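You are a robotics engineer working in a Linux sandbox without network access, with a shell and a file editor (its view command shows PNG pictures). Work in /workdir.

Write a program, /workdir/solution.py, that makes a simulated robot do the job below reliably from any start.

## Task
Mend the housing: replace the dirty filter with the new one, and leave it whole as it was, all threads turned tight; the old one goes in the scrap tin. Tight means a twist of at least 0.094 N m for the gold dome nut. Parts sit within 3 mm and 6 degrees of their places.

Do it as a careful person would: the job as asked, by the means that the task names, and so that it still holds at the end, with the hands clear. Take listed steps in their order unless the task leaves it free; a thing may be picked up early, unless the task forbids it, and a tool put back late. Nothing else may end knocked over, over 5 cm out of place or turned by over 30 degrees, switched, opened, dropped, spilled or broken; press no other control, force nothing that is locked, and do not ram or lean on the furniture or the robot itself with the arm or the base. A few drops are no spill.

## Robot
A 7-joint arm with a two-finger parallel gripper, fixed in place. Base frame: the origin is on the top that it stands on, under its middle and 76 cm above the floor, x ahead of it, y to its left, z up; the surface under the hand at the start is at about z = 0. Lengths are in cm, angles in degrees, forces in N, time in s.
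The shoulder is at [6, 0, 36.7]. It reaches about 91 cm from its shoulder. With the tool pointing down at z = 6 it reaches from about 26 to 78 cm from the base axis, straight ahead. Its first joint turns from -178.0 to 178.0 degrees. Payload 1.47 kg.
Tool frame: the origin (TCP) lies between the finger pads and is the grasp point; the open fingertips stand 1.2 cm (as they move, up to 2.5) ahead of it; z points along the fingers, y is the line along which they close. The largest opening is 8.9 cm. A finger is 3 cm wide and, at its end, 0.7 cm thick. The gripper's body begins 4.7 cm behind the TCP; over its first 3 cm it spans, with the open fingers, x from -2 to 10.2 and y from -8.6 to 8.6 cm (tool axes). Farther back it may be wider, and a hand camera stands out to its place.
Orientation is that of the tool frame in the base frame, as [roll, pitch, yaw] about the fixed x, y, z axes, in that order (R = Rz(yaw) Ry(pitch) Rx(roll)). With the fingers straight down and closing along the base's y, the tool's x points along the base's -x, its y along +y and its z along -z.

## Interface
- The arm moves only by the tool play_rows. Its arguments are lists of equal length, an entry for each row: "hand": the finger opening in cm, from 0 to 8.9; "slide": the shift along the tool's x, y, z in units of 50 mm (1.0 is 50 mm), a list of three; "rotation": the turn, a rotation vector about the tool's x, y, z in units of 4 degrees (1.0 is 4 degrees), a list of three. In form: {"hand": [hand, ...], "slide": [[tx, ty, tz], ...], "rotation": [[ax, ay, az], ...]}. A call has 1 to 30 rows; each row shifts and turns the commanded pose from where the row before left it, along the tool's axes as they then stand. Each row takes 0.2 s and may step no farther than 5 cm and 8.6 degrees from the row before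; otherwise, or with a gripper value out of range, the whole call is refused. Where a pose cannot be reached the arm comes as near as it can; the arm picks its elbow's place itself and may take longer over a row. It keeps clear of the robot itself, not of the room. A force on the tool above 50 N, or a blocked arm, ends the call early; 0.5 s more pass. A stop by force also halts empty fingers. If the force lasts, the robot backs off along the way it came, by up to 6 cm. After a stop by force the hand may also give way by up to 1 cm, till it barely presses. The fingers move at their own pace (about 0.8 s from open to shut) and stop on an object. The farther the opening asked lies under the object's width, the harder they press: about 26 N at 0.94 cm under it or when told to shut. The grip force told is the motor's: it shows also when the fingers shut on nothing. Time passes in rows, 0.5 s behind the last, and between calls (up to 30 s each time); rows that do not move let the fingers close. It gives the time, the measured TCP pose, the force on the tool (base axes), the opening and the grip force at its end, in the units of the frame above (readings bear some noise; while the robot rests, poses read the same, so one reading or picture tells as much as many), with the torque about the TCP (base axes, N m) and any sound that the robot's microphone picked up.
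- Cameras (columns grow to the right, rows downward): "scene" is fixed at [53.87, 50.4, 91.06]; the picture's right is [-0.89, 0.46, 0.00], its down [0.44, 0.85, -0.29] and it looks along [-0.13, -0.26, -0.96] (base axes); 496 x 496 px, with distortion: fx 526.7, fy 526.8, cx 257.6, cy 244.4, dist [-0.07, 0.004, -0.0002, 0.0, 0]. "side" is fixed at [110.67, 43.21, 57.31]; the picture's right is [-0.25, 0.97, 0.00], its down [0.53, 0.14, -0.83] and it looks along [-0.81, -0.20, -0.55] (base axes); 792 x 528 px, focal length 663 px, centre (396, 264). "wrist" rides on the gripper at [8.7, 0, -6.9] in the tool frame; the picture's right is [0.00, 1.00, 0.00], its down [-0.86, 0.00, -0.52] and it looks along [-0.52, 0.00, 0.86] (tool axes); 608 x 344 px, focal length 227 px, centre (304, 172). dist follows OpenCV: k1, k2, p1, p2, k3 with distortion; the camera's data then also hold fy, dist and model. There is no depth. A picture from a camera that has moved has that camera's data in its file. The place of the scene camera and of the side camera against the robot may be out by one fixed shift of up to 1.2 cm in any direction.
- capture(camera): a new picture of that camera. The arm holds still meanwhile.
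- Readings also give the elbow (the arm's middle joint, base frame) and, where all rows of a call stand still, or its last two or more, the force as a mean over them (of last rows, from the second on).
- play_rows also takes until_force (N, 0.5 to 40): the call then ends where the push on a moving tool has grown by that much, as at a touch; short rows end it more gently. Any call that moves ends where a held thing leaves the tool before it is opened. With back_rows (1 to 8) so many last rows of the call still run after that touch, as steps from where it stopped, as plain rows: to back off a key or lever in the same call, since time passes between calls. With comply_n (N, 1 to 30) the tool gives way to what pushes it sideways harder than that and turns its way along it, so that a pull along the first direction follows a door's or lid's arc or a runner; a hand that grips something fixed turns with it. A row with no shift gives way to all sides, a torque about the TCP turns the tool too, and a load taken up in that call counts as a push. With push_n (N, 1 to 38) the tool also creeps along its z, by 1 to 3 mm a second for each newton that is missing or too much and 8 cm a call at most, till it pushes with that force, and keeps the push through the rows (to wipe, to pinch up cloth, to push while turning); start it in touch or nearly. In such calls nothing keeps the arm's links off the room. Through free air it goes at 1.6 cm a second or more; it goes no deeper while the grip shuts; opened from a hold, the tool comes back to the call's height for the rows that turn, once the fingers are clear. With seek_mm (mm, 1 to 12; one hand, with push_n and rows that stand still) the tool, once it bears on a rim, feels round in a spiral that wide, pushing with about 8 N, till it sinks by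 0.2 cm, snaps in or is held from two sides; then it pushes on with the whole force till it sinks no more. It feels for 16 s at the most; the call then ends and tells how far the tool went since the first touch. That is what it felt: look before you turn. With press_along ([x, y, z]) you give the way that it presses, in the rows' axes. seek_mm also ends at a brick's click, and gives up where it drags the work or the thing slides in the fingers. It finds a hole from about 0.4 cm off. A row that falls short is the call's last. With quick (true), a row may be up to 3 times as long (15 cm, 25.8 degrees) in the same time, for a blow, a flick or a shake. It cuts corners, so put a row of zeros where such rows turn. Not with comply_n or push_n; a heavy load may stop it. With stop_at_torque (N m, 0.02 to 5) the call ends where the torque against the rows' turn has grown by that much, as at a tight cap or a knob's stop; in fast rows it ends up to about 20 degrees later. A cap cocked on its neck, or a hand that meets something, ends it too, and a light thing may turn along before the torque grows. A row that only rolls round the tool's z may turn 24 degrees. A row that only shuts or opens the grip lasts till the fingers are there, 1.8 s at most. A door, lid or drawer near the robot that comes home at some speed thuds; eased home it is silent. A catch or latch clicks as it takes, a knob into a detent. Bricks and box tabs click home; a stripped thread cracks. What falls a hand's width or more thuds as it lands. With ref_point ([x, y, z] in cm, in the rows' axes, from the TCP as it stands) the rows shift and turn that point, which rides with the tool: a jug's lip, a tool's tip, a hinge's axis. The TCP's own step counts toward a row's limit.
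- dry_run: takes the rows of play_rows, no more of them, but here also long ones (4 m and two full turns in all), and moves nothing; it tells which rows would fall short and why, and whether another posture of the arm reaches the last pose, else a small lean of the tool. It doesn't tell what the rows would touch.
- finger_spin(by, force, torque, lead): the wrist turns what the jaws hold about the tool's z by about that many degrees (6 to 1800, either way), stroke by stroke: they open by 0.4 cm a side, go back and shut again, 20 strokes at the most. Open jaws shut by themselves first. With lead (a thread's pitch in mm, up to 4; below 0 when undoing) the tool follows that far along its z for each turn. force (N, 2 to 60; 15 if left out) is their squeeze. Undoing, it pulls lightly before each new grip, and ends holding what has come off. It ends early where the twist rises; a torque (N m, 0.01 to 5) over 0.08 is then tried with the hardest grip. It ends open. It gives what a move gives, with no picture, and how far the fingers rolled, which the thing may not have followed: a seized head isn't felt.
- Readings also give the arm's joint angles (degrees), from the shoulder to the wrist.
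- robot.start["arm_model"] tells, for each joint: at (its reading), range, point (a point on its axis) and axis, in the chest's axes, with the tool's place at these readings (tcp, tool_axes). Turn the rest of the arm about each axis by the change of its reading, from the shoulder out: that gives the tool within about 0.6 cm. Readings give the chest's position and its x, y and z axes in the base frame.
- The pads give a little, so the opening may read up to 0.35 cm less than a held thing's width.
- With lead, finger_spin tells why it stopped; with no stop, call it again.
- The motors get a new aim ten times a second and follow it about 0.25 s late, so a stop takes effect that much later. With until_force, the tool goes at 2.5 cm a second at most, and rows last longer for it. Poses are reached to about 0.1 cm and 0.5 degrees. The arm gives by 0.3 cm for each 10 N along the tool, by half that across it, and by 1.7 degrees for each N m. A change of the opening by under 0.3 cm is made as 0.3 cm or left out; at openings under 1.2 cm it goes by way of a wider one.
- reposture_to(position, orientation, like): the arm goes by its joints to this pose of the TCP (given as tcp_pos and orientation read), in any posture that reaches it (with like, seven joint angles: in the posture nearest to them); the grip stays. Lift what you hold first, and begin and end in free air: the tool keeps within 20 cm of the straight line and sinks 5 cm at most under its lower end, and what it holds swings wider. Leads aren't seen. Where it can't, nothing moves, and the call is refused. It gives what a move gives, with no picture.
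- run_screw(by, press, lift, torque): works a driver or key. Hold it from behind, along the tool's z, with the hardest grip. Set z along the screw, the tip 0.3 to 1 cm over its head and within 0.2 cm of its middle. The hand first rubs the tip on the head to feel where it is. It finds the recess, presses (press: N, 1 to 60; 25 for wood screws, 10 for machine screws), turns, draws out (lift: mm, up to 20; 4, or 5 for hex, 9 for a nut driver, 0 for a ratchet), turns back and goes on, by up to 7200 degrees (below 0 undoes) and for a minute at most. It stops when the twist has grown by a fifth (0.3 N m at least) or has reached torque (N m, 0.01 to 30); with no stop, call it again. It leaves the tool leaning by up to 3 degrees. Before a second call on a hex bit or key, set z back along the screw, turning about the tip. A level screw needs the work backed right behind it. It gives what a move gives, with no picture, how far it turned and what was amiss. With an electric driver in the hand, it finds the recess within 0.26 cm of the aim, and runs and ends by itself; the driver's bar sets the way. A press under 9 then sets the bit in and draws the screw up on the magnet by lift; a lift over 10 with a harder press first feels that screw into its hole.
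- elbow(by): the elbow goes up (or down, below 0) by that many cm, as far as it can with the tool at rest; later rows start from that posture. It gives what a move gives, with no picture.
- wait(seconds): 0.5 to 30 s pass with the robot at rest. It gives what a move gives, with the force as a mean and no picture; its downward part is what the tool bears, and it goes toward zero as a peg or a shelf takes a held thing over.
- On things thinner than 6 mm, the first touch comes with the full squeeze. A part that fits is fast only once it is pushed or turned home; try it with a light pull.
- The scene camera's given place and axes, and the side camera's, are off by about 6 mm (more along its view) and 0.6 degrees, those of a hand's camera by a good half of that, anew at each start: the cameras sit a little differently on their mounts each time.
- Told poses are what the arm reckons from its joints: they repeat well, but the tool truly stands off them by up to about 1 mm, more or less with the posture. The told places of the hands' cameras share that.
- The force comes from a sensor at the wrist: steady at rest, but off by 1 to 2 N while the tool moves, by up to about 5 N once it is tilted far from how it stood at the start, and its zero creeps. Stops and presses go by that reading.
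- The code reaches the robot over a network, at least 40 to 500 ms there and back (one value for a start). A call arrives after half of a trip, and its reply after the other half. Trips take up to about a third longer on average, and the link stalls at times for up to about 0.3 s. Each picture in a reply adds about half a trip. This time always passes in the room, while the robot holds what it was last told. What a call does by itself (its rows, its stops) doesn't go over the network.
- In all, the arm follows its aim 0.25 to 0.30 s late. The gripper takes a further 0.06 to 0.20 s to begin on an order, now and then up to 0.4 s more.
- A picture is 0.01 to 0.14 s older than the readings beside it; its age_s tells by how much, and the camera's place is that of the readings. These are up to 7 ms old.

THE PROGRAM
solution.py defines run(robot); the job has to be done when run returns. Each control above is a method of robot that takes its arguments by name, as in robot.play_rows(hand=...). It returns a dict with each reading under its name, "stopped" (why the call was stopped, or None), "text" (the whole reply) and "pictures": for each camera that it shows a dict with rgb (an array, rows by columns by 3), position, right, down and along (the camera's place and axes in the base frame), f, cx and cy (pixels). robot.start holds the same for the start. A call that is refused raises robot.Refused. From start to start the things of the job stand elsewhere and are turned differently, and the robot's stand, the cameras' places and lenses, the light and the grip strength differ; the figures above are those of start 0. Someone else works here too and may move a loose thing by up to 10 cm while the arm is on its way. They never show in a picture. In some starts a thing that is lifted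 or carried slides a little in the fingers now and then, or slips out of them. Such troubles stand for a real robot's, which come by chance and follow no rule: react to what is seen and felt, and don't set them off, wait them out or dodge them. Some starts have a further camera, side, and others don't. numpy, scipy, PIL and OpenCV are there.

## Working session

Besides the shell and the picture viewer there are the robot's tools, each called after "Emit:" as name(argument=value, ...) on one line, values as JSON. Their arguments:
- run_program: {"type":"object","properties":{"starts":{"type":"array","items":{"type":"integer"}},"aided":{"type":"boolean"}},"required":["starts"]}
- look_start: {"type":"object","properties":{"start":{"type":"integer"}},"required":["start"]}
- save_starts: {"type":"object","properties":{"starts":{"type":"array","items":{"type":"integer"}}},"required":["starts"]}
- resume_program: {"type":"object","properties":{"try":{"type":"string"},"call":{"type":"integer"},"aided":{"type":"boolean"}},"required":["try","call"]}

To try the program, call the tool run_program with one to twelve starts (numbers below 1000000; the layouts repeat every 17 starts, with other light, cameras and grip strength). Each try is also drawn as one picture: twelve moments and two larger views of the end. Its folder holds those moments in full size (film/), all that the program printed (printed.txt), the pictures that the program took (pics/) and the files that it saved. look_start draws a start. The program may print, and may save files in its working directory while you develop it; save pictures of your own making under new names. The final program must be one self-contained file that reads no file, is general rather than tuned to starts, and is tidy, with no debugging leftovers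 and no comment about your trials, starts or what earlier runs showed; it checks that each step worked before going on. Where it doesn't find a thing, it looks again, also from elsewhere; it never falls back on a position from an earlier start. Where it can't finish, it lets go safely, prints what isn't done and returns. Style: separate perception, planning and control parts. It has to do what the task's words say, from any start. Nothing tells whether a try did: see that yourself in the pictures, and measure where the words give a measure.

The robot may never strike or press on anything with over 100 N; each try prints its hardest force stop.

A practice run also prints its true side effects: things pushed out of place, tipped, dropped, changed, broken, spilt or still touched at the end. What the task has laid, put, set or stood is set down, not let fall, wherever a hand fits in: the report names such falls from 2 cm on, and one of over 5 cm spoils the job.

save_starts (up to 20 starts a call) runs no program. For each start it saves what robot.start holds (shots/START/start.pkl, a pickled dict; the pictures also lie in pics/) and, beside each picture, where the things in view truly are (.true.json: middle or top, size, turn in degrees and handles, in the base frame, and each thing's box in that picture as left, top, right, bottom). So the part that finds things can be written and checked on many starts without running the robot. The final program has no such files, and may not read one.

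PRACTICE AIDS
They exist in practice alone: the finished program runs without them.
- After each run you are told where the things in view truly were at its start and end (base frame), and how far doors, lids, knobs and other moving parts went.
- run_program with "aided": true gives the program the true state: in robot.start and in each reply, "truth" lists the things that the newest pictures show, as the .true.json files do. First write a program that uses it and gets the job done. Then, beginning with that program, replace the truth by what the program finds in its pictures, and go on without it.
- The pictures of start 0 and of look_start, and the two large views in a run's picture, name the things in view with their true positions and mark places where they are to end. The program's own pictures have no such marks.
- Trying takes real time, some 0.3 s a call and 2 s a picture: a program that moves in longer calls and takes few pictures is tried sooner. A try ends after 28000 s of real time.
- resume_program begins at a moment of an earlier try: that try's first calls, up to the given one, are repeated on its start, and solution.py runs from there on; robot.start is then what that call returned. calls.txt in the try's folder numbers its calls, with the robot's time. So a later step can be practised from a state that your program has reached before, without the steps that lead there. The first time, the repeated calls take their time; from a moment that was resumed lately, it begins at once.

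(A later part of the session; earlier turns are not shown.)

Emit:
run_program(starts=[194,195,196,197,198,199,200,201,202,203,204,205])

```text
start 194: the program ran to its end; ended at 1152 s after 586 calls; force stops 0; side effects: none; picture: runs/038_start194/film.png
truly, at the start (base frame, cm): new filter middle [32.4, 10.4, 3.2], turned -13.0 degrees; filter housing cap middle [41.2, 19.0, 6.6], turned 180.0 degrees; gold dome nut middle [44.8, 19.0, 8.2], turned -180.0 degrees; gold dome nut middle [37.6, 19.0, 8.2], turned -180.0 degrees; scrap top [64.3, 24.0, 1.6], turned 180.0 degrees; engine side cover middle [47.4, 19.0, 4.9], turned -180.0 degrees; filter parts board middle [44.0, 20.0, 0.7], turned 180.0 degrees; scrap tin middle [64.3, 24.0, 2.7], turned 180.0 degrees; filter leaflet middle [40.6, -3.7, 13.3], turned 179.0 degrees
truly, at the end (base frame, cm): new filter middle [41.5, 18.4, 5.0], turned -37.0 degrees; filter housing cap middle [41.5, 18.5, 6.6], turned -178.0 degrees; gold dome nut middle [45.1, 18.6, 8.2], turned 34.0 degrees; gold dome nut middle [37.9, 18.3, 8.2], turned 71.0 degrees; dirty filter middle [64.0, 24.0, 3.6], turned 176.0 degrees; scrap top [64.5, 24.0, 1.6], turned 180.0 degrees; engine side cover middle [47.7, 18.6, 4.9], turned -178.0 degrees; filter parts board middle [44.2, 20.0, 0.7], turned 180.0 degrees; filter leaflet middle [40.6, -3.7, 13.3], turned 179.0 degrees; scrap tin middle [64.5, 24.0, 2.7], turned 180.0 degrees
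truly, parts that move: main bearing ring turns from 0 (shut) to 360 (open) degrees: 0 at the start, 0 to 0 on the way, 0 at the end
Beginning again, as the nut slipped out of the fingers.
The nut is tightened with 0.153 N m.
Beginning again, as the nut is not where it was.
Beginning again, as the nut does not catch the thread.
Beginning again, as the nut slipped out of the fingers.
The nut is tightened with 0.155 N m.
Done: the new filter is in, the nuts are tight and the dirty filter is in the tin.

start 195: the program ran to its end; ended at 879 s after 486 calls; force stops 0; side effects: none; picture: runs/038_start195/film.png
truly, at the start (base frame, cm): new filter middle [24.6, 20.3, 3.2], turned 134.0 degrees; filter housing cap middle [41.2, 19.0, 6.6], turned 180.0 degrees; gold dome nut middle [44.8, 19.0, 8.2], turned 180.0 degrees; gold dome nut middle [37.6, 19.0, 8.2], turned 180.0 degrees; scrap top [64.3, 24.0, 1.6], turned 180.0 degrees; filter leaflet middle [44.0, -4.0, 13.3], turned 180.0 degrees; main bearing ring middle [47.6, -28.2, 12.6], turned to 0.0 degrees (shut 0.0, open 360.0); engine side cover middle [47.4, 19.0, 4.9], turned 180.0 degrees; crankshaft middle [47.6, -28.2, 12.3], turned 180.0 degrees; connecting rod middle [43.9, -29.1, 9.1], turned to 0.0 degrees (shut 0.0, open 360.0); filter parts board middle [44.0, 20.0, 0.7], turned 180.0 degrees; flywheel rotor middle [47.6, -28.2, 2.6], turned 180.0 degrees; cylinder head middle [64.3, -26.7, 4.6], turned 177.0 degrees; scrap tin middle [64.3, 24.0, 2.7], turned 180.0 degrees; crumpled paper wrapper middle [56.3, -35.1, 1.2], its own corners [[59.1, -33.4, 1.6], [53.5, -33.1, 0.6], [53.5, -36.6, 0.9], [58.7, -37.0, 2.2]], 66% lying open
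truly, at the end (base frame, cm): new filter middle [40.9, 19.3, 5.0], turned 80.0 degrees; filter housing cap middle [41.0, 19.3, 6.6], turned 178.0 degrees; gold dome nut middle [44.6, 19.2, 8.2], turned 95.0 degrees; gold dome nut middle [37.4, 19.3, 8.2], turned 39.0 degrees; dirty filter middle [63.8, 24.1, 3.6], turned 180.0 degrees; scrap top [64.3, 24.0, 1.6], turned 180.0 degrees; engine side cover middle [47.2, 19.1, 4.9], turned 179.0 degrees; filter parts board middle [44.0, 20.0, 0.7], turned 180.0 degrees; filter leaflet middle [44.0, -4.0, 13.3], turned 180.0 degrees; scrap tin middle [64.3, 24.0, 2.7], turned 180.0 degrees
truly, parts that move: main bearing ring turns from 0 (shut) to 360 (open) degrees: 0 at the start, 0 to 0 on the way, 0 at the end; connecting rod turns from 0 (shut) to 360 (open) degrees: 0 at the start, 0 to 0 on the way, 0 at the end
Beginning again, as the nut slipped out of the fingers.
Beginning again, as the new filter slipped out of the fingers.
The nut is tightened with 0.200 N m.
The nut is tightened with 0.185 N m.
Done: the new filter is in, the nuts are tight and the dirty filter is in the tin.

start 196: the program ran to its end; ended at 812 s after 470 calls; force stops 0; side effects: none; picture: runs/038_start196/film.png
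truly, at the start (base frame, cm): new filter middle [27.5, 16.1, 3.2], turned 118.0 degrees; filter housing cap middle [41.2, 19.0, 6.6], turned 180.0 degrees; gold dome nut middle [44.8, 19.0, 8.2], turned 180.0 degrees; gold dome nut middle [37.6, 19.0, 8.2], turned 180.0 degrees; scrap top [64.3, 24.0, 1.6], turned 180.0 degrees; filter leaflet middle [43.3, -3.7, 13.3], turned -179.0 degrees; engine side cover middle [47.4, 19.0, 4.9], turned 180.0 degrees; filter parts board middle [44.0, 20.0, 0.7], turned 180.0 degrees; scrap tin middle [64.3, 24.0, 2.7], turned 180.0 degrees
truly, at the end (base frame, cm): new filter middle [41.5, 18.6, 5.0], turned 81.0 degrees; filter housing cap middle [41.5, 18.7, 6.6], turned -178.0 degrees; gold dome nut middle [45.1, 18.7, 8.2], turned 33.0 degrees; gold dome nut middle [37.9, 18.6, 8.2], turned 38.0 degrees; dirty filter middle [63.9, 23.9, 3.6], turned -179.0 degrees; scrap top [64.5, 24.0, 1.6], turned 180.0 degrees; engine side cover middle [47.7, 18.8, 4.9], turned -179.0 degrees; filter parts board middle [44.2, 20.0, 0.7], turned 180.0 degrees; filter leaflet middle [43.3, -3.7, 13.3], turned -179.0 degrees; scrap tin middle [64.5, 24.0, 2.7], turned 180.0 degrees
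The nut is tightened with 0.173 N m.
The nut is tightened with 0.188 N m.
Done: the new filter is in, the nuts are tight and the dirty filter is in the tin.

start 197: the program ran to its end; ended at 849 s after 477 calls; force stops 0; side effects: none; picture: runs/038_start197/film.png
truly, at the start (base frame, cm): new filter middle [34.6, 9.6, 3.2], turned -133.0 degrees; filter housing cap middle [46.2, 4.0, 6.6], turned 180.0 degrees; gold dome nut middle [49.8, 4.0, 8.2], turned 180.0 degrees; gold dome nut middle [42.6, 4.0, 8.2], turned 180.0 degrees; scrap top [69.3, 9.0, 1.6], turned 180.0 degrees; filter leaflet middle [46.7, -18.8, 13.3], turned 179.0 degrees; main bearing ring middle [52.6, -43.2, 12.6], turned to 0.0 degrees (shut 0.0, open 360.0); connecting rod middle [48.9, -44.1, 9.1], turned to 0.0 degrees (shut 0.0, open 360.0); crankshaft middle [52.6, -43.2, 12.3], turned 180.0 degrees; flywheel rotor middle [52.6, -43.2, 2.6], turned 180.0 degrees; engine side cover middle [52.4, 4.0, 4.9], turned 180.0 degrees; filter parts board middle [49.0, 5.0, 0.7], turned 180.0 degrees; clutch bolt middle [46.4, -53.1, 4.4], turned -170.0 degrees; clutch bolt middle [42.8, -53.7, 4.4], turned -170.0 degrees; worn clutch spring middle [46.4, -53.1, 2.9], turned -170.0 degrees; lifter bearing ring middle [44.9, -55.2, 4.7], turned to 0.0 degrees (shut 0.0, open 360.0)
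truly, at the end (base frame, cm): new filter middle [46.4, 4.3, 5.0], turned -149.0 degrees; filter housing cap middle [46.4, 4.3, 6.6], turned 178.0 degrees; gold dome nut middle [50.0, 4.2, 8.2], turned 13.0 degrees; gold dome nut middle [42.8, 4.4, 8.2], turned 76.0 degrees; dirty filter middle [69.0, 9.1, 3.6], turned 180.0 degrees; scrap top [69.4, 9.0, 1.6], turned 180.0 degrees; engine side cover middle [52.6, 4.2, 4.9], turned 179.0 degrees; filter parts board middle [49.1, 5.0, 0.7], turned 180.0 degrees; filter leaflet middle [46.7, -18.8, 13.3], turned 179.0 degrees; scrap tin middle [69.4, 9.0, 2.7], turned 180.0 degrees
truly, parts that move: main bearing ring turns from 0 (shut) to 360 (open) degrees: 0 at the start, 0 to 0 on the way, 0 at the end; connecting rod turns from 0 (shut) to 360 (open) degrees: 0 at the start, 0 to 0 on the way, 0 at the end; lifter bearing ring turns from 0 (shut) to 360 (open) degrees: 0 at the start, 0 to 0 on the way, 0 at the end
The nut is tightened with 0.177 N m.
The nut is tightened with 0.182 N m.
Done: the new filter is in, the nuts are tight and the dirty filter is in the tin.

start 198: the program ran to its end; ended at 822 s after 472 calls; force stops 0; side effects: none; picture: runs/038_start198/film.png
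truly, at the start (base frame, cm): new filter middle [29.3, 24.4, 3.2], turned 106.0 degrees; filter housing cap middle [41.2, 19.0, 6.6], turned 180.0 degrees; gold dome nut middle [44.8, 19.0, 8.2], turned 180.0 degrees; gold dome nut middle [37.6, 19.0, 8.2], turned 180.0 degrees; scrap top [64.3, 24.0, 1.6], turned 180.0 degrees; filter leaflet middle [46.0, -2.9, 13.3], turned -180.0 degrees; main bearing ring middle [47.6, -28.2, 12.6], turned to 0.0 degrees (shut 0.0, open 360.0); crankshaft middle [47.6, -28.2, 12.3], turned 180.0 degrees; connecting rod middle [43.9, -29.1, 9.1], turned to 0.0 degrees (shut 0.0, open 360.0); flywheel rotor middle [47.6, -28.2, 2.6], turned 180.0 degrees; cylinder head middle [64.3, -26.7, 4.6], turned 177.0 degrees; engine side cover middle [47.4, 19.0, 4.9], turned 180.0 degrees; clutch bolt middle [41.4, -38.1, 4.4], turned -170.0 degrees; filter parts board middle [44.0, 20.0, 0.7], turned 180.0 degrees; clutch bolt middle [37.8, -38.7, 4.4], turned -170.0 degrees; worn clutch spring middle [41.4, -38.1, 2.9], turned -170.0 degrees
truly, at the end (base frame, cm): new filter middle [41.2, 18.7, 5.0], turned 55.0 degrees; filter housing cap middle [41.3, 18.7, 6.6], turned -179.0 degrees; gold dome nut middle [44.8, 18.8, 8.2], turned 33.0 degrees; gold dome nut middle [37.6, 18.7, 8.2], turned -16.0 degrees; dirty filter middle [64.0, 24.0, 3.6], turned -180.0 degrees; scrap top [64.4, 24.0, 1.6], turned 180.0 degrees; engine side cover middle [47.4, 18.8, 4.9], turned -179.0 degrees; filter parts board middle [44.1, 20.0, 0.7], turned 180.0 degrees; filter leaflet middle [46.0, -2.9, 13.3], turned -180.0 degrees; scrap tin middle [64.4, 24.0, 2.7], turned 180.0 degrees
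truly, parts that move: main bearing ring turns from 0 (shut) to 360 (open) degrees: 0 at the start, 0 to 0 on the way, 0 at the end; connecting rod turns from 0 (shut) to 360 (open) degrees: 0 at the start, 0 to 0 on the way, 0 at the end
The nut is tightened with 0.190 N m.
The nut is tightened with 0.185 N m.
Done: the new filter is in, the nuts are tight and the dirty filter is in the tin.

start 199: the program ran to its end; ended at 817 s after 476 calls; force stops 0; side effects: none; picture: runs/038_start199/film.png
truly, at the start (base frame, cm): new filter middle [35.0, 31.8, 3.2], turned 7.0 degrees; filter housing cap middle [51.2, 29.0, 6.6], turned 180.0 degrees; gold dome nut middle [54.8, 29.0, 8.2], turned 180.0 degrees; gold dome nut middle [47.6, 29.0, 8.2], turned 180.0 degrees; scrap top [74.3, 34.0, 1.6], turned 180.0 degrees; filter parts board middle [54.0, 30.0, 0.7], turned 180.0 degrees
truly, at the end (base frame, cm): new filter middle [51.0, 29.1, 5.0], turned -47.0 degrees; filter housing cap middle [51.1, 29.2, 6.6], turned 180.0 degrees; gold dome nut middle [54.7, 29.1, 8.2], turned -23.0 degrees; gold dome nut middle [47.5, 29.1, 8.2], turned 103.0 degrees; dirty filter middle [72.6, 33.4, 3.6], turned -175.0 degrees; scrap top [74.5, 34.0, 1.6], turned 180.0 degrees; engine side cover middle [57.4, 29.0, 4.9], turned 179.0 degrees; filter parts board middle [54.2, 30.0, 0.7], turned 180.0 degrees; filter leaflet middle [52.8, 6.8, 13.3], turned 179.0 degrees; scrap tin middle [74.5, 34.0, 2.7], turned 180.0 degrees
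The nut is tightened with 0.183 N m.
The nut is tightened with 0.185 N m.
Done: the new filter is in, the nuts are tight and the dirty filter is in the tin.

start 200: the program ran to its end; ended at 902 s after 459 calls; force stops 0; side effects: none; picture: runs/038_start200/film.png
truly, at the start (base frame, cm): new filter middle [30.3, 12.0, 3.2], turned -94.0 degrees; filter housing cap middle [41.2, 19.0, 6.6], turned 180.0 degrees; gold dome nut middle [44.8, 19.0, 8.2], turned 180.0 degrees; gold dome nut middle [37.6, 19.0, 8.2], turned 180.0 degrees; scrap top [64.3, 24.0, 1.6], turned 180.0 degrees; filter leaflet middle [44.2, -3.6, 13.3], turned -179.0 degrees; main bearing ring middle [47.6, -28.2, 12.6], turned to 0.0 degrees (shut 0.0, open 360.0); crankshaft middle [47.6, -28.2, 12.3], turned 180.0 degrees; connecting rod middle [43.9, -29.1, 9.1], turned to 0.0 degrees (shut 0.0, open 360.0); lower bearing ring middle [47.6, -28.2, 5.6], turned to 0.0 degrees (shut 0.0, open 360.0); engine side cover middle [47.4, 19.0, 4.9], turned 180.0 degrees; flywheel rotor middle [47.6, -28.2, 2.6], turned 180.0 degrees; filter parts board middle [44.0, 20.0, 0.7], turned 180.0 degrees; cylinder head middle [64.3, -26.7, 4.6], turned 177.0 degrees
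truly, at the end (base frame, cm): new filter middle [41.2, 18.6, 5.0], turned -114.0 degrees; filter housing cap middle [41.3, 18.6, 6.6], turned -178.0 degrees; gold dome nut middle [44.8, 18.7, 8.2], turned 156.0 degrees; gold dome nut middle [37.6, 18.5, 8.2], turned 158.0 degrees; dirty filter middle [64.0, 23.9, 3.6], turned -180.0 degrees; scrap top [64.4, 24.0, 1.6], turned 180.0 degrees; engine side cover middle [47.5, 18.8, 4.9], turned -179.0 degrees; filter parts board middle [44.1, 20.0, 0.7], turned 180.0 degrees; filter leaflet middle [44.2, -3.6, 13.3], turned -179.0 degrees; scrap tin middle [64.4, 24.0, 2.7], turned 180.0 degrees
truly, parts that move: main bearing ring turns from 0 (shut) to 360 (open) degrees: 0 at the start, 0 to 0 on the way, 0 at the end; connecting rod turns from 0 (shut) to 360 (open) degrees: 0 at the start, 0 to 0 on the way, 0 at the end; lower bearing ring turns from 0 (shut) to 360 (open) degrees: 0 at the start, 0 to 0 on the way, 0 at the end
The nut is tightened with 0.183 N m.
The nut is tightened with 0.188 N m.
Done: the new filter is in, the nuts are tight and the dirty filter is in the tin.

start 201: the program ran to its end; ended at 922 s after 521 calls; force stops 0; side effects: none; picture: runs/038_start201/film.png
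truly, at the start (base frame, cm): new filter middle [32.1, 13.4, 3.2], turned -35.0 degrees; filter housing cap middle [41.2, 19.0, 6.6], turned 180.0 degrees; gold dome nut middle [44.8, 19.0, 8.2], turned 180.0 degrees; gold dome nut middle [37.6, 19.0, 8.2], turned 180.0 degrees; scrap top [64.3, 24.0, 1.6], turned 180.0 degrees; filter parts board middle [44.0, 20.0, 0.7], turned 180.0 degrees; engine side cover middle [47.4, 19.0, 4.9], turned 180.0 degrees; filter leaflet middle [39.5, -3.5, 13.3], turned -179.0 degrees
truly, at the end (base frame, cm): new filter middle [40.9, 19.1, 5.0], turned -68.0 degrees; filter housing cap middle [41.0, 19.1, 6.6], turned 178.0 degrees; gold dome nut middle [44.6, 19.1, 8.2], turned 34.0 degrees; gold dome nut middle [37.4, 19.1, 8.2], turned 111.0 degrees; dirty filter middle [63.9, 24.1, 3.6], turned 180.0 degrees; scrap top [64.3, 24.0, 1.6], turned 180.0 degrees; engine side cover middle [47.2, 19.0, 4.9], turned 180.0 degrees; filter parts board middle [44.0, 20.0, 0.7], turned 180.0 degrees; filter leaflet middle [39.5, -3.5, 13.3], turned -179.0 degrees; scrap tin middle [64.3, 24.0, 2.7], turned 180.0 degrees
Beginning again, as the nut slipped out of the fingers.
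Beginning again, as the cap slipped out of the fingers.
The nut is tightened with 0.177 N m.
Beginning again, as the nut slipped out of the fingers.
The nut is tightened with 0.188 N m.
Done: the new filter is in, the nuts are tight and the dirty filter is in the tin.

start 202: the program ran to its end; ended at 866 s after 470 calls; force stops 0; side effects: none; picture: runs/038_start202/film.png
truly, at the start (base frame, cm): new filter middle [29.6, 17.2, 3.2], turned 37.0 degrees; filter housing cap middle [41.2, 19.0, 6.6], turned 180.0 degrees; gold dome nut middle [44.8, 19.0, 8.2], turned 180.0 degrees; gold dome nut middle [37.6, 19.0, 8.2], turned 180.0 degrees; scrap top [64.3, 24.0, 1.6], turned 180.0 degrees; filter parts board middle [44.0, 20.0, 0.7], turned 180.0 degrees; engine side cover middle [47.4, 19.0, 4.9], turned 180.0 degrees
truly, at the end (base frame, cm): new filter middle [41.3, 19.2, 5.0], turned -1.0 degrees; filter housing cap middle [41.3, 19.2, 6.6], turned 179.0 degrees; gold dome nut middle [44.9, 19.1, 8.2], turned 34.0 degrees; gold dome nut middle [37.7, 19.2, 8.2], turned 98.0 degrees; dirty filter middle [64.0, 24.2, 3.6], turned 180.0 degrees; scrap top [64.5, 24.0, 1.6], turned 180.0 degrees; engine side cover middle [47.6, 19.1, 4.9], turned 179.0 degrees; filter parts board middle [44.2, 20.1, 0.7], turned 180.0 degrees; filter leaflet middle [45.1, -3.4, 13.3], turned 179.0 degrees; scrap tin middle [64.5, 24.0, 2.7], turned 180.0 degrees
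truly, parts that move: main bearing ring turns from 0 (shut) to 360 (open) degrees: 0 at the start, 0 to 0 on the way, 0 at the end
The nut is tightened with 0.173 N m.
The nut is tightened with 0.180 N m.
Done: the new filter is in, the nuts are tight and the dirty filter is in the tin.

start 203: the program ran to its end; ended at 869 s after 461 calls; force stops 0; side effects: none; picture: runs/038_start203/film.png
truly, at the start (base frame, cm): new filter middle [27.9, 22.5, 3.2], turned 45.0 degrees; filter housing cap middle [41.2, 19.0, 6.6], turned 180.0 degrees; gold dome nut middle [44.8, 19.0, 8.2], turned 180.0 degrees; gold dome nut middle [37.6, 19.0, 8.2], turned 180.0 degrees; scrap top [64.3, 24.0, 1.6], turned 180.0 degrees; main bearing ring middle [47.6, -28.2, 12.6], turned to 0.0 degrees (shut 0.0, open 360.0); filter leaflet middle [44.0, -4.0, 13.3], turned 180.0 degrees; connecting rod middle [43.9, -29.1, 9.1], turned to 0.0 degrees (shut 0.0, open 360.0); crankshaft middle [47.6, -28.2, 12.3], turned 180.0 degrees; flywheel rotor middle [47.6, -28.2, 2.6], turned 180.0 degrees; clutch bolt middle [41.4, -38.1, 4.4], turned -170.0 degrees; clutch bolt middle [37.8, -38.7, 4.4], turned -170.0 degrees; lifter bearing ring middle [39.9, -40.2, 4.7], turned to 0.0 degrees (shut 0.0, open 360.0); clutch lifter plate middle [39.8, -40.2, 4.7], turned -170.0 degrees; worn clutch spring middle [41.4, -38.1, 2.9], turned -170.0 degrees; worn clutch spring middle [37.8, -38.7, 2.9], turned -170.0 degrees
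truly, at the end (base frame, cm): new filter middle [41.4, 19.2, 5.0], turned 3.0 degrees; filter housing cap middle [41.4, 19.2, 6.6], turned 179.0 degrees; gold dome nut middle [44.9, 19.2, 8.2], turned 137.0 degrees; gold dome nut middle [37.7, 19.2, 8.2], turned 65.0 degrees; dirty filter middle [64.0, 24.0, 3.6], turned 180.0 degrees; scrap top [64.4, 24.0, 1.6], turned 180.0 degrees; engine side cover middle [47.6, 19.2, 4.9], turned 180.0 degrees; filter parts board middle [44.1, 20.0, 0.7], turned 180.0 degrees; filter leaflet middle [44.0, -4.0, 13.3], turned 180.0 degrees; scrap tin middle [64.4, 24.0, 2.7], turned 180.0 degrees
truly, parts that move: main bearing ring turns from 0 (shut) to 360 (open) degrees: 0 at the start, 0 to 0 on the way, 0 at the end; connecting rod turns from 0 (shut) to 360 (open) degrees: 0 at the start, 0 to 0 on the way, 0 at the end; lifter bearing ring turns from 0 (shut) to 360 (open) degrees: 0 at the start, 0 to 0 on the way, 0 at the end
The nut is tightened with 0.182 N m.
The nut is tightened with 0.183 N m.
Done: the new filter is in, the nuts are tight and the dirty filter is in the tin.

start 204: the program ran to its end; ended at 847 s after 464 calls; force stops 0; side effects: none; picture: runs/038_start204/film.png
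truly, at the start (base frame, cm): new filter middle [28.4, 26.1, 3.2], turned -165.0 degrees; filter housing cap middle [41.2, 19.0, 6.6], turned 180.0 degrees; gold dome nut middle [44.8, 19.0, 8.2], turned 180.0 degrees; gold dome nut middle [37.6, 19.0, 8.2], turned 180.0 degrees; scrap top [64.3, 24.0, 1.6], turned 180.0 degrees; filter leaflet middle [44.0, -4.0, 13.3], turned 180.0 degrees; main bearing ring middle [47.6, -28.2, 12.6], turned to 0.0 degrees (shut 0.0, open 360.0); crankshaft middle [47.6, -28.2, 12.3], turned 180.0 degrees; connecting rod middle [43.9, -29.1, 9.1], turned to 0.0 degrees (shut 0.0, open 360.0); flywheel rotor middle [47.6, -28.2, 2.6], turned 180.0 degrees; engine side cover middle [47.4, 19.0, 4.9], turned 180.0 degrees; cylinder head middle [64.3, -26.7, 4.6], turned 177.0 degrees; filter parts board middle [44.0, 20.0, 0.7], turned 180.0 degrees; clutch bolt middle [41.4, -38.1, 4.4], turned -170.0 degrees; clutch bolt middle [37.8, -38.7, 4.4], turned -170.0 degrees; worn clutch spring middle [41.4, -38.1, 2.9], turned -170.0 degrees
truly, at the end (base frame, cm): new filter middle [41.3, 18.9, 5.0], turned 145.0 degrees; filter housing cap middle [41.3, 18.9, 6.6], turned -180.0 degrees; gold dome nut middle [44.9, 18.9, 8.2], turned 153.0 degrees; gold dome nut middle [37.7, 18.8, 8.2], turned 38.0 degrees; dirty filter middle [64.0, 24.0, 3.6], turned -180.0 degrees; scrap top [64.4, 24.0, 1.6], turned 180.0 degrees; engine side cover middle [47.6, 18.9, 4.9], turned -180.0 degrees; filter parts board middle [44.1, 20.0, 0.7], turned 180.0 degrees; filter leaflet middle [44.0, -4.0, 13.3], turned 180.0 degrees; scrap tin middle [64.4, 24.0, 2.7], turned 180.0 degrees
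truly, parts that move: main bearing ring turns from 0 (shut) to 360 (open) degrees: 0 at the start, 0 to 0 on the way, 0 at the end; connecting rod turns from 0 (shut) to 360 (open) degrees: 0 at the start, 0 to 0 on the way, 0 at the end
The nut is tightened with 0.192 N m.
The nut is tightened with 0.183 N m.
Done: the new filter is in, the nuts are tight and the dirty filter is in the tin.

start 205: the program ran to its end; ended at 865 s after 490 calls; force stops 0; side effects: none; picture: runs/038_start205/film.png
truly, at the start (base frame, cm): new filter middle [28.2, 21.6, 3.2], turned -158.0 degrees; filter housing cap middle [41.2, 19.0, 6.6], turned 180.0 degrees; gold dome nut middle [44.8, 19.0, 8.2], turned 180.0 degrees; gold dome nut middle [37.6, 19.0, 8.2], turned 180.0 degrees; scrap top [64.3, 24.0, 1.6], turned 180.0 degrees
truly, at the end (base frame, cm): new filter middle [41.4, 19.1, 5.0], turned 159.0 degrees; filter housing cap middle [41.4, 19.0, 6.6], turned -179.0 degrees; gold dome nut middle [45.0, 19.0, 8.2], turned 30.0 degrees; gold dome nut middle [37.8, 19.0, 8.2], turned 25.0 degrees; dirty filter middle [64.1, 24.0, 3.6], turned 180.0 degrees; scrap top [64.5, 24.0, 1.6], turned 180.0 degrees; engine side cover middle [47.7, 19.1, 4.9], turned -180.0 degrees; filter parts board middle [44.2, 20.0, 0.7], turned 180.0 degrees; filter leaflet middle [44.0, -4.0, 13.3], turned 180.0 degrees; scrap tin middle [64.5, 24.0, 2.7], turned 180.0 degrees
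truly, parts that move: main bearing ring turns from 0 (shut) to 360 (open) degrees: 0 at the start, 0 to 0 on the way, 0 at the end; connecting rod turns from 0 (shut) to 360 (open) degrees: 0 at the start, 0 to 0 on the way, 0 at the end
Beginning again, as the cap slipped out of the fingers.
The nut is tightened with 0.173 N m.
The nut is tightened with 0.178 N m.
Done: the new filter is in, the nuts are tight and the dirty filter is in the tin.
```

View /workdir/runs/038_start194/film.png

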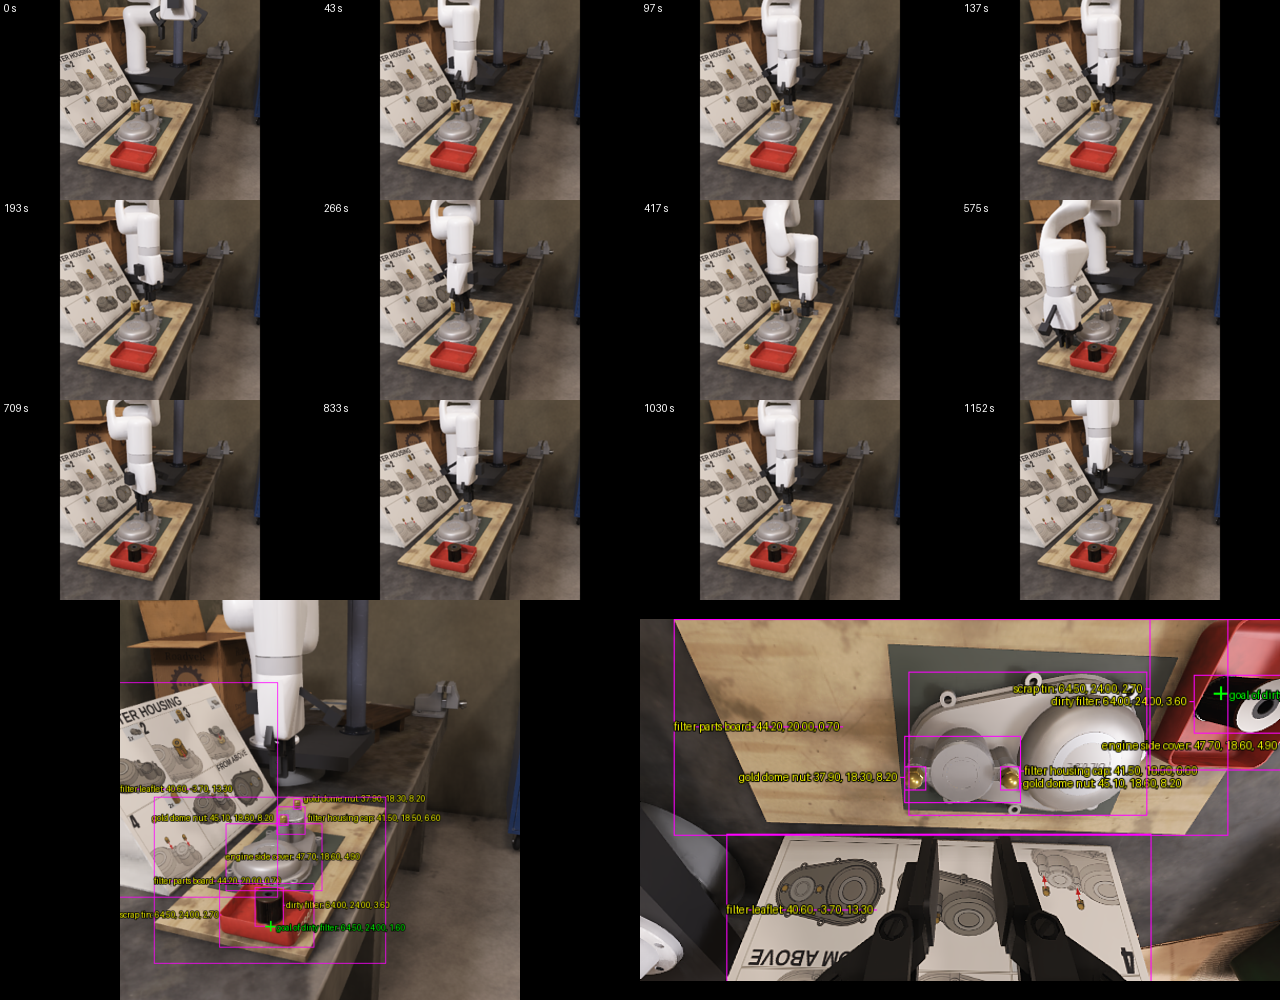

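```bash
cd /workdir; ls runs/038_start194 runs/038_start194/film; grep -hio "sound[^|]*\|crack[^|]*\|thud[^|]*\|microphone[^|]*" runs/037_*/log.txt | sort | uniq -c | head; head -5 runs/038_start194/calls.txt | cut -c1-200
```

```text
runs/038_start194:
calls.txt
film
film.png
pics
printed.txt
solution.py

runs/038_start194/film:
00_0s.png
01_43s.png
02_97s.png
03_137s.png
04_193s.png
05_266s.png
06_417s.png
07_575s.png
08_709s.png
09_833s.png
10_1030s.png
11_1152s.png
1 2.3 s play_rows
2 5.7 s play_rows
3 6.0 s capture
4 8.0 s play_rows
5 8.3 s capture
```

```bash
cd /workdir && cp solution.py dev/final_038.py && md5sum solution.py
```

```text
8147c3f369dbb72606bd528cfbdb0e24  solution.py
```

Emit:
run_program(starts=[206,207,208,209,210,1011,2023,3037,4049,5051,6067,7079])

```text
start 206: the program ran to its end; ended at 992 s after 466 calls; force stops 0; side effects: none; picture: runs/039_start206/film.png
truly, at the start (base frame, cm): new filter middle [30.3, 24.8, 3.2], turned -52.0 degrees; filter housing cap middle [41.2, 19.0, 6.6], turned 180.0 degrees; gold dome nut middle [44.8, 19.0, 8.2], turned 180.0 degrees; gold dome nut middle [37.6, 19.0, 8.2], turned 180.0 degrees; scrap top [64.3, 24.0, 1.6], turned 180.0 degrees
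truly, at the end (base frame, cm): new filter middle [41.3, 19.2, 5.0], turned -103.0 degrees; filter housing cap middle [41.3, 19.1, 6.6], turned 180.0 degrees; gold dome nut middle [44.9, 19.1, 8.2], turned 156.0 degrees; gold dome nut middle [37.7, 19.2, 8.2], turned -19.0 degrees; dirty filter middle [64.0, 24.2, 3.6], turned 180.0 degrees; scrap top [64.4, 24.0, 1.6], turned 180.0 degrees; engine side cover middle [47.6, 19.1, 4.9], turned 180.0 degrees; filter parts board middle [44.1, 20.0, 0.7], turned 180.0 degrees; filter leaflet middle [44.7, -3.4, 13.3], turned 179.0 degrees; scrap tin middle [64.4, 24.0, 2.7], turned 180.0 degrees
The nut is tightened with 0.135 N m.
The nut is tightened with 0.148 N m.
Done: the new filter is in, the nuts are tight and the dirty filter is in the tin.

start 207: the program ran to its end; ended at 793 s after 455 calls; force stops 0; side effects: none; picture: runs/039_start207/film.png
truly, at the start (base frame, cm): new filter middle [24.6, 17.7, 3.2], turned 47.0 degrees; filter housing cap middle [41.2, 19.0, 6.6], turned 180.0 degrees; gold dome nut middle [44.8, 19.0, 8.2], turned 180.0 degrees; gold dome nut middle [37.6, 19.0, 8.2], turned 180.0 degrees; scrap top [64.3, 24.0, 1.6], turned 180.0 degrees; filter leaflet middle [44.0, -4.0, 13.3], turned 180.0 degrees; engine side cover middle [47.4, 19.0, 4.9], turned 180.0 degrees; filter parts board middle [44.0, 20.0, 0.7], turned 180.0 degrees; scrap tin middle [64.3, 24.0, 2.7], turned 180.0 degrees
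truly, at the end (base frame, cm): new filter middle [41.2, 18.4, 5.0], turned 12.0 degrees; filter housing cap middle [41.2, 18.5, 6.6], turned -178.0 degrees; gold dome nut middle [44.8, 18.6, 8.2], turned 155.0 degrees; gold dome nut middle [37.6, 18.4, 8.2], turned 39.0 degrees; dirty filter middle [63.9, 23.8, 3.6], turned -180.0 degrees; scrap top [64.4, 24.0, 1.6], turned 180.0 degrees; engine side cover middle [47.4, 18.7, 4.9], turned -178.0 degrees; filter parts board middle [44.1, 20.0, 0.7], turned 180.0 degrees; filter leaflet middle [44.0, -4.0, 13.3], turned 180.0 degrees; scrap tin middle [64.4, 24.0, 2.7], turned 180.0 degrees
The nut is tightened with 0.183 N m.
The nut is tightened with 0.175 N m.
Done: the new filter is in, the nuts are tight and the dirty filter is in the tin.

start 208: the program ran to its end; ended at 892 s after 458 calls; force stops 0; side effects: none; picture: runs/039_start208/film.png
truly, at the start (base frame, cm): new filter middle [33.0, 25.4, 3.2], turned -91.0 degrees; filter housing cap middle [41.2, 19.0, 6.6], turned 180.0 degrees; gold dome nut middle [44.8, 19.0, 8.2], turned 180.0 degrees; gold dome nut middle [37.6, 19.0, 8.2], turned 180.0 degrees; scrap top [64.3, 24.0, 1.6], turned 180.0 degrees; filter parts board middle [44.0, 20.0, 0.7], turned 180.0 degrees; engine side cover middle [47.4, 19.0, 4.9], turned 180.0 degrees
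truly, at the end (base frame, cm): new filter middle [40.9, 19.0, 5.0], turned -135.0 degrees; filter housing cap middle [41.0, 19.1, 6.6], turned 0.0 degrees; gold dome nut middle [44.6, 19.0, 8.2], turned 36.0 degrees; gold dome nut middle [37.4, 19.0, 8.2], turned 41.0 degrees; dirty filter middle [63.9, 23.9, 3.6], turned 180.0 degrees; scrap top [64.4, 24.0, 1.6], turned 180.0 degrees; engine side cover middle [47.2, 19.0, 4.9], turned 180.0 degrees; filter parts board middle [44.1, 20.0, 0.7], turned 180.0 degrees; filter leaflet middle [44.0, -4.0, 13.3], turned 180.0 degrees; scrap tin middle [64.4, 24.0, 2.7], turned 180.0 degrees
The nut is tightened with 0.175 N m.
The nut is tightened with 0.187 N m.
Done: the new filter is in, the nuts are tight and the dirty filter is in the tin.

start 209: the program ran to its end; ended at 970 s after 494 calls; force stops 0; side effects: none; picture: runs/039_start209/film.png
truly, at the start (base frame, cm): new filter middle [31.2, 11.2, 3.2], turned 100.0 degrees; filter housing cap middle [41.2, 19.0, 6.6], turned 180.0 degrees; gold dome nut middle [44.8, 19.0, 8.2], turned 180.0 degrees; gold dome nut middle [37.6, 19.0, 8.2], turned 180.0 degrees; scrap top [64.3, 24.0, 1.6], turned 180.0 degrees; filter leaflet middle [44.0, -4.0, 13.3], turned 180.0 degrees; main bearing ring middle [47.6, -28.2, 12.6], turned to 0.0 degrees (shut 0.0, open 360.0); crankshaft middle [47.6, -28.2, 12.3], turned 180.0 degrees; connecting rod middle [43.9, -29.1, 9.1], turned to 0.0 degrees (shut 0.0, open 360.0); engine side cover middle [47.4, 19.0, 4.9], turned 180.0 degrees; flywheel rotor middle [47.6, -28.2, 2.6], turned 180.0 degrees; filter parts board middle [44.0, 20.0, 0.7], turned 180.0 degrees; cylinder head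 middle [64.3, -26.7, 4.6], turned 177.0 degrees; clutch bolt middle [41.4, -38.1, 4.4], turned -170.0 degrees; scrap tin middle [64.3, 24.0, 2.7], turned 180.0 degrees; crumpled paper wrapper middle [56.3, -35.1, 1.2], its own corners [[59.1, -33.4, 1.6], [53.5, -33.1, 0.6], [53.5, -36.6, 0.9], [58.7, -37.0, 2.2]], 66% lying open
truly, at the end (base frame, cm): new filter middle [41.3, 18.7, 5.0], turned 71.0 degrees; filter housing cap middle [41.3, 18.7, 6.6], turned -179.0 degrees; gold dome nut middle [44.8, 18.8, 8.2], turned 34.0 degrees; gold dome nut middle [37.6, 18.7, 8.2], turned -20.0 degrees; dirty filter middle [64.0, 24.0, 3.6], turned 180.0 degrees; scrap top [64.4, 24.0, 1.6], turned 180.0 degrees; engine side cover middle [47.5, 18.8, 4.9], turned -179.0 degrees; filter parts board middle [44.1, 20.0, 0.7], turned 180.0 degrees; filter leaflet middle [44.0, -4.0, 13.3], turned 180.0 degrees; scrap tin middle [64.4, 24.0, 2.7], turned 180.0 degrees
truly, parts that move: main bearing ring turns from 0 (shut) to 360 (open) degrees: 0 at the start, 0 to 0 on the way, 0 at the end; connecting rod turns from 0 (shut) to 360 (open) degrees: 0 at the start, 0 to 0 on the way, 0 at the end
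The nut is tightened with 0.172 N m.
The nut is tightened with 0.178 N m.
Done: the new filter is in, the nuts are tight and the dirty filter is in the tin.

start 210: the program ran to its end; ended at 868 s after 472 calls; force stops 0; side effects: none; picture: runs/039_start210/film.png
truly, at the start (base frame, cm): new filter middle [24.2, 18.9, 3.2], turned -135.0 degrees; filter housing cap middle [41.2, 19.0, 6.6], turned 180.0 degrees; gold dome nut middle [44.8, 19.0, 8.2], turned 180.0 degrees; gold dome nut middle [37.6, 19.0, 8.2], turned 180.0 degrees; scrap top [64.3, 24.0, 1.6], turned 180.0 degrees; filter parts board middle [44.0, 20.0, 0.7], turned 180.0 degrees; engine side cover middle [47.4, 19.0, 4.9], turned 180.0 degrees
truly, at the end (base frame, cm): new filter middle [40.9, 18.9, 5.0], turned -178.0 degrees; filter housing cap middle [40.9, 18.9, 6.6], turned -180.0 degrees; gold dome nut middle [44.6, 18.9, 8.2], turned 36.0 degrees; gold dome nut middle [37.4, 18.9, 8.2], turned -113.0 degrees; dirty filter middle [63.9, 24.2, 3.6], turned -180.0 degrees; scrap top [64.3, 24.0, 1.6], turned 180.0 degrees; engine side cover middle [47.2, 18.9, 4.9], turned -180.0 degrees; filter parts board middle [44.0, 20.0, 0.7], turned 180.0 degrees; filter leaflet middle [44.0, -4.0, 13.3], turned 180.0 degrees; scrap tin middle [64.3, 24.0, 2.7], turned 180.0 degrees
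truly, parts that move: connecting rod turns from 0 (shut) to 360 (open) degrees: 0 at the start, 0 to 0 on the way, 0 at the end
The nut is tightened with 0.140 N m.
The nut is tightened with 0.135 N m.
Done: the new filter is in, the nuts are tight and the dirty filter is in the tin.

start 1011: the program ran to its end; ended at 15 s after 5 calls; force stops 0; side effects: none; picture: runs/039_start1011/film.png
truly, at the start (base frame, cm): new filter middle [24.6, 20.3, 3.2], turned 134.0 degrees; filter housing cap middle [41.2, 19.0, 6.6], turned 180.0 degrees; gold dome nut middle [44.8, 19.0, 8.2], turned 180.0 degrees; gold dome nut middle [37.6, 19.0, 8.2], turned 180.0 degrees; scrap top [64.3, 24.0, 1.6], turned 180.0 degrees; filter leaflet middle [44.0, -4.0, 13.3], turned 180.0 degrees; main bearing ring middle [47.6, -28.2, 12.6], turned to 0.0 degrees (shut 0.0, open 360.0); engine side cover middle [47.4, 19.0, 4.9], turned 180.0 degrees; crankshaft middle [47.6, -28.2, 12.3], turned 180.0 degrees; connecting rod middle [43.9, -29.1, 9.1], turned to 0.0 degrees (shut 0.0, open 360.0); filter parts board middle [44.0, 20.0, 0.7], turned 180.0 degrees; cylinder head middle [64.3, -26.7, 4.6], turned 177.0 degrees; scrap tin middle [64.3, 24.0, 2.7], turned 180.0 degrees; clutch bolt middle [41.4, -38.1, 4.4], turned -170.0 degrees
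truly, at the end (base frame, cm): new filter middle [24.6, 20.3, 3.2], turned 134.0 degrees; filter housing cap middle [41.2, 19.0, 6.6], turned 180.0 degrees; gold dome nut middle [44.8, 19.0, 8.2], turned 180.0 degrees; gold dome nut middle [37.6, 19.0, 8.2], turned 180.0 degrees; scrap top [64.3, 24.0, 1.6], turned 180.0 degrees; filter leaflet middle [44.0, -4.0, 13.3], turned 180.0 degrees; main bearing ring middle [47.6, -28.2, 12.6], turned to 0.0 degrees (shut 0.0, open 360.0); crankshaft middle [47.6, -28.2, 12.3], turned 180.0 degrees; engine side cover middle [47.4, 19.0, 4.9], turned 180.0 degrees; connecting rod middle [43.9, -29.1, 9.1], turned to 0.0 degrees (shut 0.0, open 360.0); filter parts board middle [44.0, 20.0, 0.7], turned 180.0 degrees; flywheel rotor middle [47.6, -28.2, 2.6], turned 180.0 degrees
truly, parts that move: main bearing ring turns from 0 (shut) to 360 (open) degrees: 0 at the start, 0 to 0 on the way, 0 at the end; connecting rod turns from 0 (shut) to 360 (open) degrees: 0 at the start, 0 to 0 on the way, 0 at the end
Stopped, as the arm fell short (out of reach). Not done: find the housing, the tin and the new filter; take off the first nut; take off the second nut; take off the cap; put the dirty filter in the tin; put in the new filter; put on the cap; screw on the second nut; screw on the first nut; see that the housing is whole and tight.

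start 2023: the program ran to its end; ended at 832 s after 462 calls; force stops 0; side effects: none; picture: runs/039_start2023/film.png
truly, at the start (base frame, cm): new filter middle [28.4, 26.1, 3.2], turned -165.0 degrees; filter housing cap middle [41.2, 19.0, 6.6], turned 180.0 degrees; gold dome nut middle [44.8, 19.0, 8.2], turned 180.0 degrees; gold dome nut middle [37.6, 19.0, 8.2], turned 180.0 degrees; scrap top [64.3, 24.0, 1.6], turned 180.0 degrees; filter leaflet middle [44.0, -4.0, 13.3], turned 180.0 degrees; main bearing ring middle [47.6, -28.2, 12.6], turned to 0.0 degrees (shut 0.0, open 360.0); crankshaft middle [47.6, -28.2, 12.3], turned 180.0 degrees; connecting rod middle [43.9, -29.1, 9.1], turned to 0.0 degrees (shut 0.0, open 360.0); engine side cover middle [47.4, 19.0, 4.9], turned 180.0 degrees; flywheel rotor middle [47.6, -28.2, 2.6], turned 180.0 degrees; filter parts board middle [44.0, 20.0, 0.7], turned 180.0 degrees
truly, at the end (base frame, cm): new filter middle [40.9, 18.9, 5.0], turned 147.0 degrees; filter housing cap middle [41.0, 18.9, 6.6], turned 179.0 degrees; gold dome nut middle [44.6, 18.9, 8.2], turned 93.0 degrees; gold dome nut middle [37.4, 18.9, 8.2], turned 40.0 degrees; dirty filter middle [64.0, 24.1, 3.6], turned -180.0 degrees; scrap top [64.3, 24.0, 1.6], turned 180.0 degrees; engine side cover middle [47.2, 18.9, 4.9], turned -180.0 degrees; filter parts board middle [44.0, 20.0, 0.7], turned 180.0 degrees; filter leaflet middle [44.0, -4.0, 13.3], turned 180.0 degrees; scrap tin middle [64.3, 24.0, 2.7], turned 180.0 degrees
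truly, parts that move: main bearing ring turns from 0 (shut) to 360 (open) degrees: 0 at the start, 0 to 0 on the way, 0 at the end; connecting rod turns from 0 (shut) to 360 (open) degrees: 0 at the start, 0 to 0 on the way, 0 at the end
The nut is tightened with 0.183 N m.
The nut is tightened with 0.172 N m.
Done: the new filter is in, the nuts are tight and the dirty filter is in the tin.

start 3037: the program ran to its end; ended at 833 s after 468 calls; force stops 0; side effects: none; picture: runs/039_start3037/film.png
truly, at the start (base frame, cm): new filter middle [29.3, 24.4, 3.2], turned 106.0 degrees; filter housing cap middle [41.2, 19.0, 6.6], turned 180.0 degrees; gold dome nut middle [44.8, 19.0, 8.2], turned 180.0 degrees; gold dome nut middle [37.6, 19.0, 8.2], turned 180.0 degrees; scrap top [64.3, 24.0, 1.6], turned 180.0 degrees
truly, at the end (base frame, cm): new filter middle [41.5, 18.9, 5.0], turned 53.0 degrees; filter housing cap middle [41.5, 18.9, 6.6], turned -180.0 degrees; gold dome nut middle [45.1, 18.9, 8.2], turned 36.0 degrees; gold dome nut middle [37.9, 18.9, 8.2], turned 160.0 degrees; dirty filter middle [64.0, 24.0, 3.6], turned 180.0 degrees; scrap top [64.4, 24.0, 1.6], turned 180.0 degrees; engine side cover middle [47.7, 18.9, 4.9], turned -180.0 degrees; filter parts board middle [44.1, 20.1, 0.7], turned 180.0 degrees; filter leaflet middle [46.0, -3.2, 13.3], turned -180.0 degrees; scrap tin middle [64.4, 24.0, 2.7], turned 180.0 degrees
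truly, parts that move: connecting rod turns from 0 (shut) to 360 (open) degrees: 0 at the start, 0 to 0 on the way, 0 at the end; main bearing ring turns from 0 (shut) to 360 (open) degrees: 0 at the start, 0 to 0 on the way, 0 at the end
The nut is tightened with 0.133 N m.
The nut is tightened with 0.152 N m.
Done: the new filter is in, the nuts are tight and the dirty filter is in the tin.

start 4049: the program ran to its end; ended at 1055 s after 506 calls; force stops 0; side effects: none; picture: runs/039_start4049/film.png
truly, at the start (base frame, cm): new filter middle [24.6, 17.7, 3.2], turned 47.0 degrees; filter housing cap middle [41.2, 19.0, 6.6], turned 180.0 degrees; gold dome nut middle [44.8, 19.0, 8.2], turned 180.0 degrees; gold dome nut middle [37.6, 19.0, 8.2], turned 180.0 degrees; scrap top [64.3, 24.0, 1.6], turned 180.0 degrees
truly, at the end (base frame, cm): new filter middle [41.2, 18.8, 5.0], turned 11.0 degrees; filter housing cap middle [41.2, 18.8, 6.6], turned -179.0 degrees; gold dome nut middle [44.8, 18.8, 8.2], turned 33.0 degrees; gold dome nut middle [37.6, 18.7, 8.2], turned 14.0 degrees; dirty filter middle [64.1, 24.0, 3.6], turned -180.0 degrees; scrap top [64.4, 24.0, 1.6], turned 180.0 degrees; engine side cover middle [47.4, 18.9, 4.9], turned -179.0 degrees; filter parts board middle [44.1, 20.0, 0.7], turned 180.0 degrees; filter leaflet middle [44.0, -4.0, 13.3], turned 180.0 degrees; scrap tin middle [64.4, 24.0, 2.7], turned 180.0 degrees
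Beginning again, as the nut has shifted in the fingers.
The nut is tightened with 0.172 N m.
The nut is tightened with 0.172 N m.
Done: the new filter is in, the nuts are tight and the dirty filter is in the tin.

start 5051: the program ran to its end; ended at 964 s after 470 calls; force stops 0; side effects: none; picture: runs/039_start5051/film.png
truly, at the start (base frame, cm): new filter middle [30.3, 24.8, 3.2], turned -52.0 degrees; filter housing cap middle [41.2, 19.0, 6.6], turned 180.0 degrees; gold dome nut middle [44.8, 19.0, 8.2], turned 180.0 degrees; gold dome nut middle [37.6, 19.0, 8.2], turned 180.0 degrees; scrap top [64.3, 24.0, 1.6], turned 180.0 degrees; filter parts board middle [44.0, 20.0, 0.7], turned 180.0 degrees
truly, at the end (base frame, cm): new filter middle [41.0, 19.0, 5.0], turned -95.0 degrees; filter housing cap middle [41.1, 19.0, 6.6], turned 179.0 degrees; gold dome nut middle [44.7, 19.0, 8.2], turned 158.0 degrees; gold dome nut middle [37.5, 19.0, 8.2], turned -17.0 degrees; dirty filter middle [63.9, 24.1, 3.6], turned -180.0 degrees; scrap top [64.4, 24.0, 1.6], turned 180.0 degrees; engine side cover middle [47.4, 19.0, 4.9], turned -180.0 degrees; filter parts board middle [44.0, 20.1, 0.7], turned 180.0 degrees; filter leaflet middle [44.7, -3.4, 13.3], turned 179.0 degrees; scrap tin middle [64.4, 24.0, 2.7], turned 180.0 degrees
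truly, parts that move: connecting rod turns from 0 (shut) to 360 (open) degrees: 0 at the start, 0 to 0 on the way, 0 at the end; main bearing ring turns from 0 (shut) to 360 (open) degrees: 0 at the start, 0 to 0 on the way, 0 at the end
The nut is tightened with 0.185 N m.
The nut is tightened with 0.185 N m.
Done: the new filter is in, the nuts are tight and the dirty filter is in the tin.

start 6067: the program ran to its end; ended at 863 s after 453 calls; force stops 0; side effects: none; picture: runs/039_start6067/film.png
truly, at the start (base frame, cm): new filter middle [29.6, 17.2, 3.2], turned 37.0 degrees; filter housing cap middle [41.2, 19.0, 6.6], turned 180.0 degrees; gold dome nut middle [44.8, 19.0, 8.2], turned 180.0 degrees; gold dome nut middle [37.6, 19.0, 8.2], turned 180.0 degrees; scrap top [64.3, 24.0, 1.6], turned 180.0 degrees; engine side cover middle [47.4, 19.0, 4.9], turned 180.0 degrees; filter parts board middle [44.0, 20.0, 0.7], turned 180.0 degrees; scrap tin middle [64.3, 24.0, 2.7], turned 180.0 degrees; filter leaflet middle [45.1, -3.4, 13.3], turned 179.0 degrees
truly, at the end (base frame, cm): new filter middle [40.9, 18.8, 5.0], turned 0.0 degrees; filter housing cap middle [40.9, 18.8, 6.6], turned -179.0 degrees; gold dome nut middle [44.5, 18.8, 8.2], turned 153.0 degrees; gold dome nut middle [37.3, 18.8, 8.2], turned 98.0 degrees; dirty filter middle [63.9, 24.2, 3.6], turned -180.0 degrees; scrap top [64.3, 24.0, 1.6], turned 180.0 degrees; engine side cover middle [47.1, 18.9, 4.9], turned -179.0 degrees; filter parts board middle [44.0, 20.0, 0.7], turned 180.0 degrees; filter leaflet middle [45.1, -3.4, 13.3], turned 179.0 degrees; scrap tin middle [64.3, 24.0, 2.7], turned 180.0 degrees
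truly, parts that move: connecting rod turns from 0 (shut) to 360 (open) degrees: 0 at the start, 0 to 0 on the way, 0 at the end; main bearing ring turns from 0 (shut) to 360 (open) degrees: 0 at the start, 0 to 0 on the way, 0 at the end
The nut is tightened with 0.188 N m.
The nut is tightened with 0.182 N m.
Done: the new filter is in, the nuts are tight and the dirty filter is in the tin.

start 7079: the program ran to its end; ended at 844 s after 459 calls; force stops 0; side effects: none; picture: runs/039_start7079/film.png
truly, at the start (base frame, cm): new filter middle [32.4, 10.4, 3.2], turned -13.0 degrees; filter housing cap middle [41.2, 19.0, 6.6], turned 180.0 degrees; gold dome nut middle [44.8, 19.0, 8.2], turned 180.0 degrees; gold dome nut middle [37.6, 19.0, 8.2], turned 180.0 degrees; scrap top [64.3, 24.0, 1.6], turned 180.0 degrees; engine side cover middle [47.4, 19.0, 4.9], turned 180.0 degrees; filter parts board middle [44.0, 20.0, 0.7], turned 180.0 degrees; scrap tin middle [64.3, 24.0, 2.7], turned 180.0 degrees; filter leaflet middle [40.6, -3.7, 13.3], turned 179.0 degrees
truly, at the end (base frame, cm): new filter middle [41.2, 18.9, 5.0], turned -34.0 degrees; filter housing cap middle [41.2, 18.9, 6.6], turned 180.0 degrees; gold dome nut middle [44.8, 18.9, 8.2], turned 156.0 degrees; gold dome nut middle [37.6, 18.9, 8.2], turned -18.0 degrees; dirty filter middle [63.9, 23.9, 3.6], turned -180.0 degrees; scrap top [64.4, 24.0, 1.6], turned 180.0 degrees; engine side cover middle [47.5, 18.9, 4.9], turned -180.0 degrees; filter parts board middle [44.1, 20.0, 0.7], turned 180.0 degrees; filter leaflet middle [40.6, -3.7, 13.3], turned 179.0 degrees; scrap tin middle [64.4, 24.0, 2.7], turned 180.0 degrees
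The nut is tightened with 0.192 N m.
The nut is tightened with 0.187 N m.
Done: the new filter is in, the nuts are tight and the dirty filter is in the tin.
```

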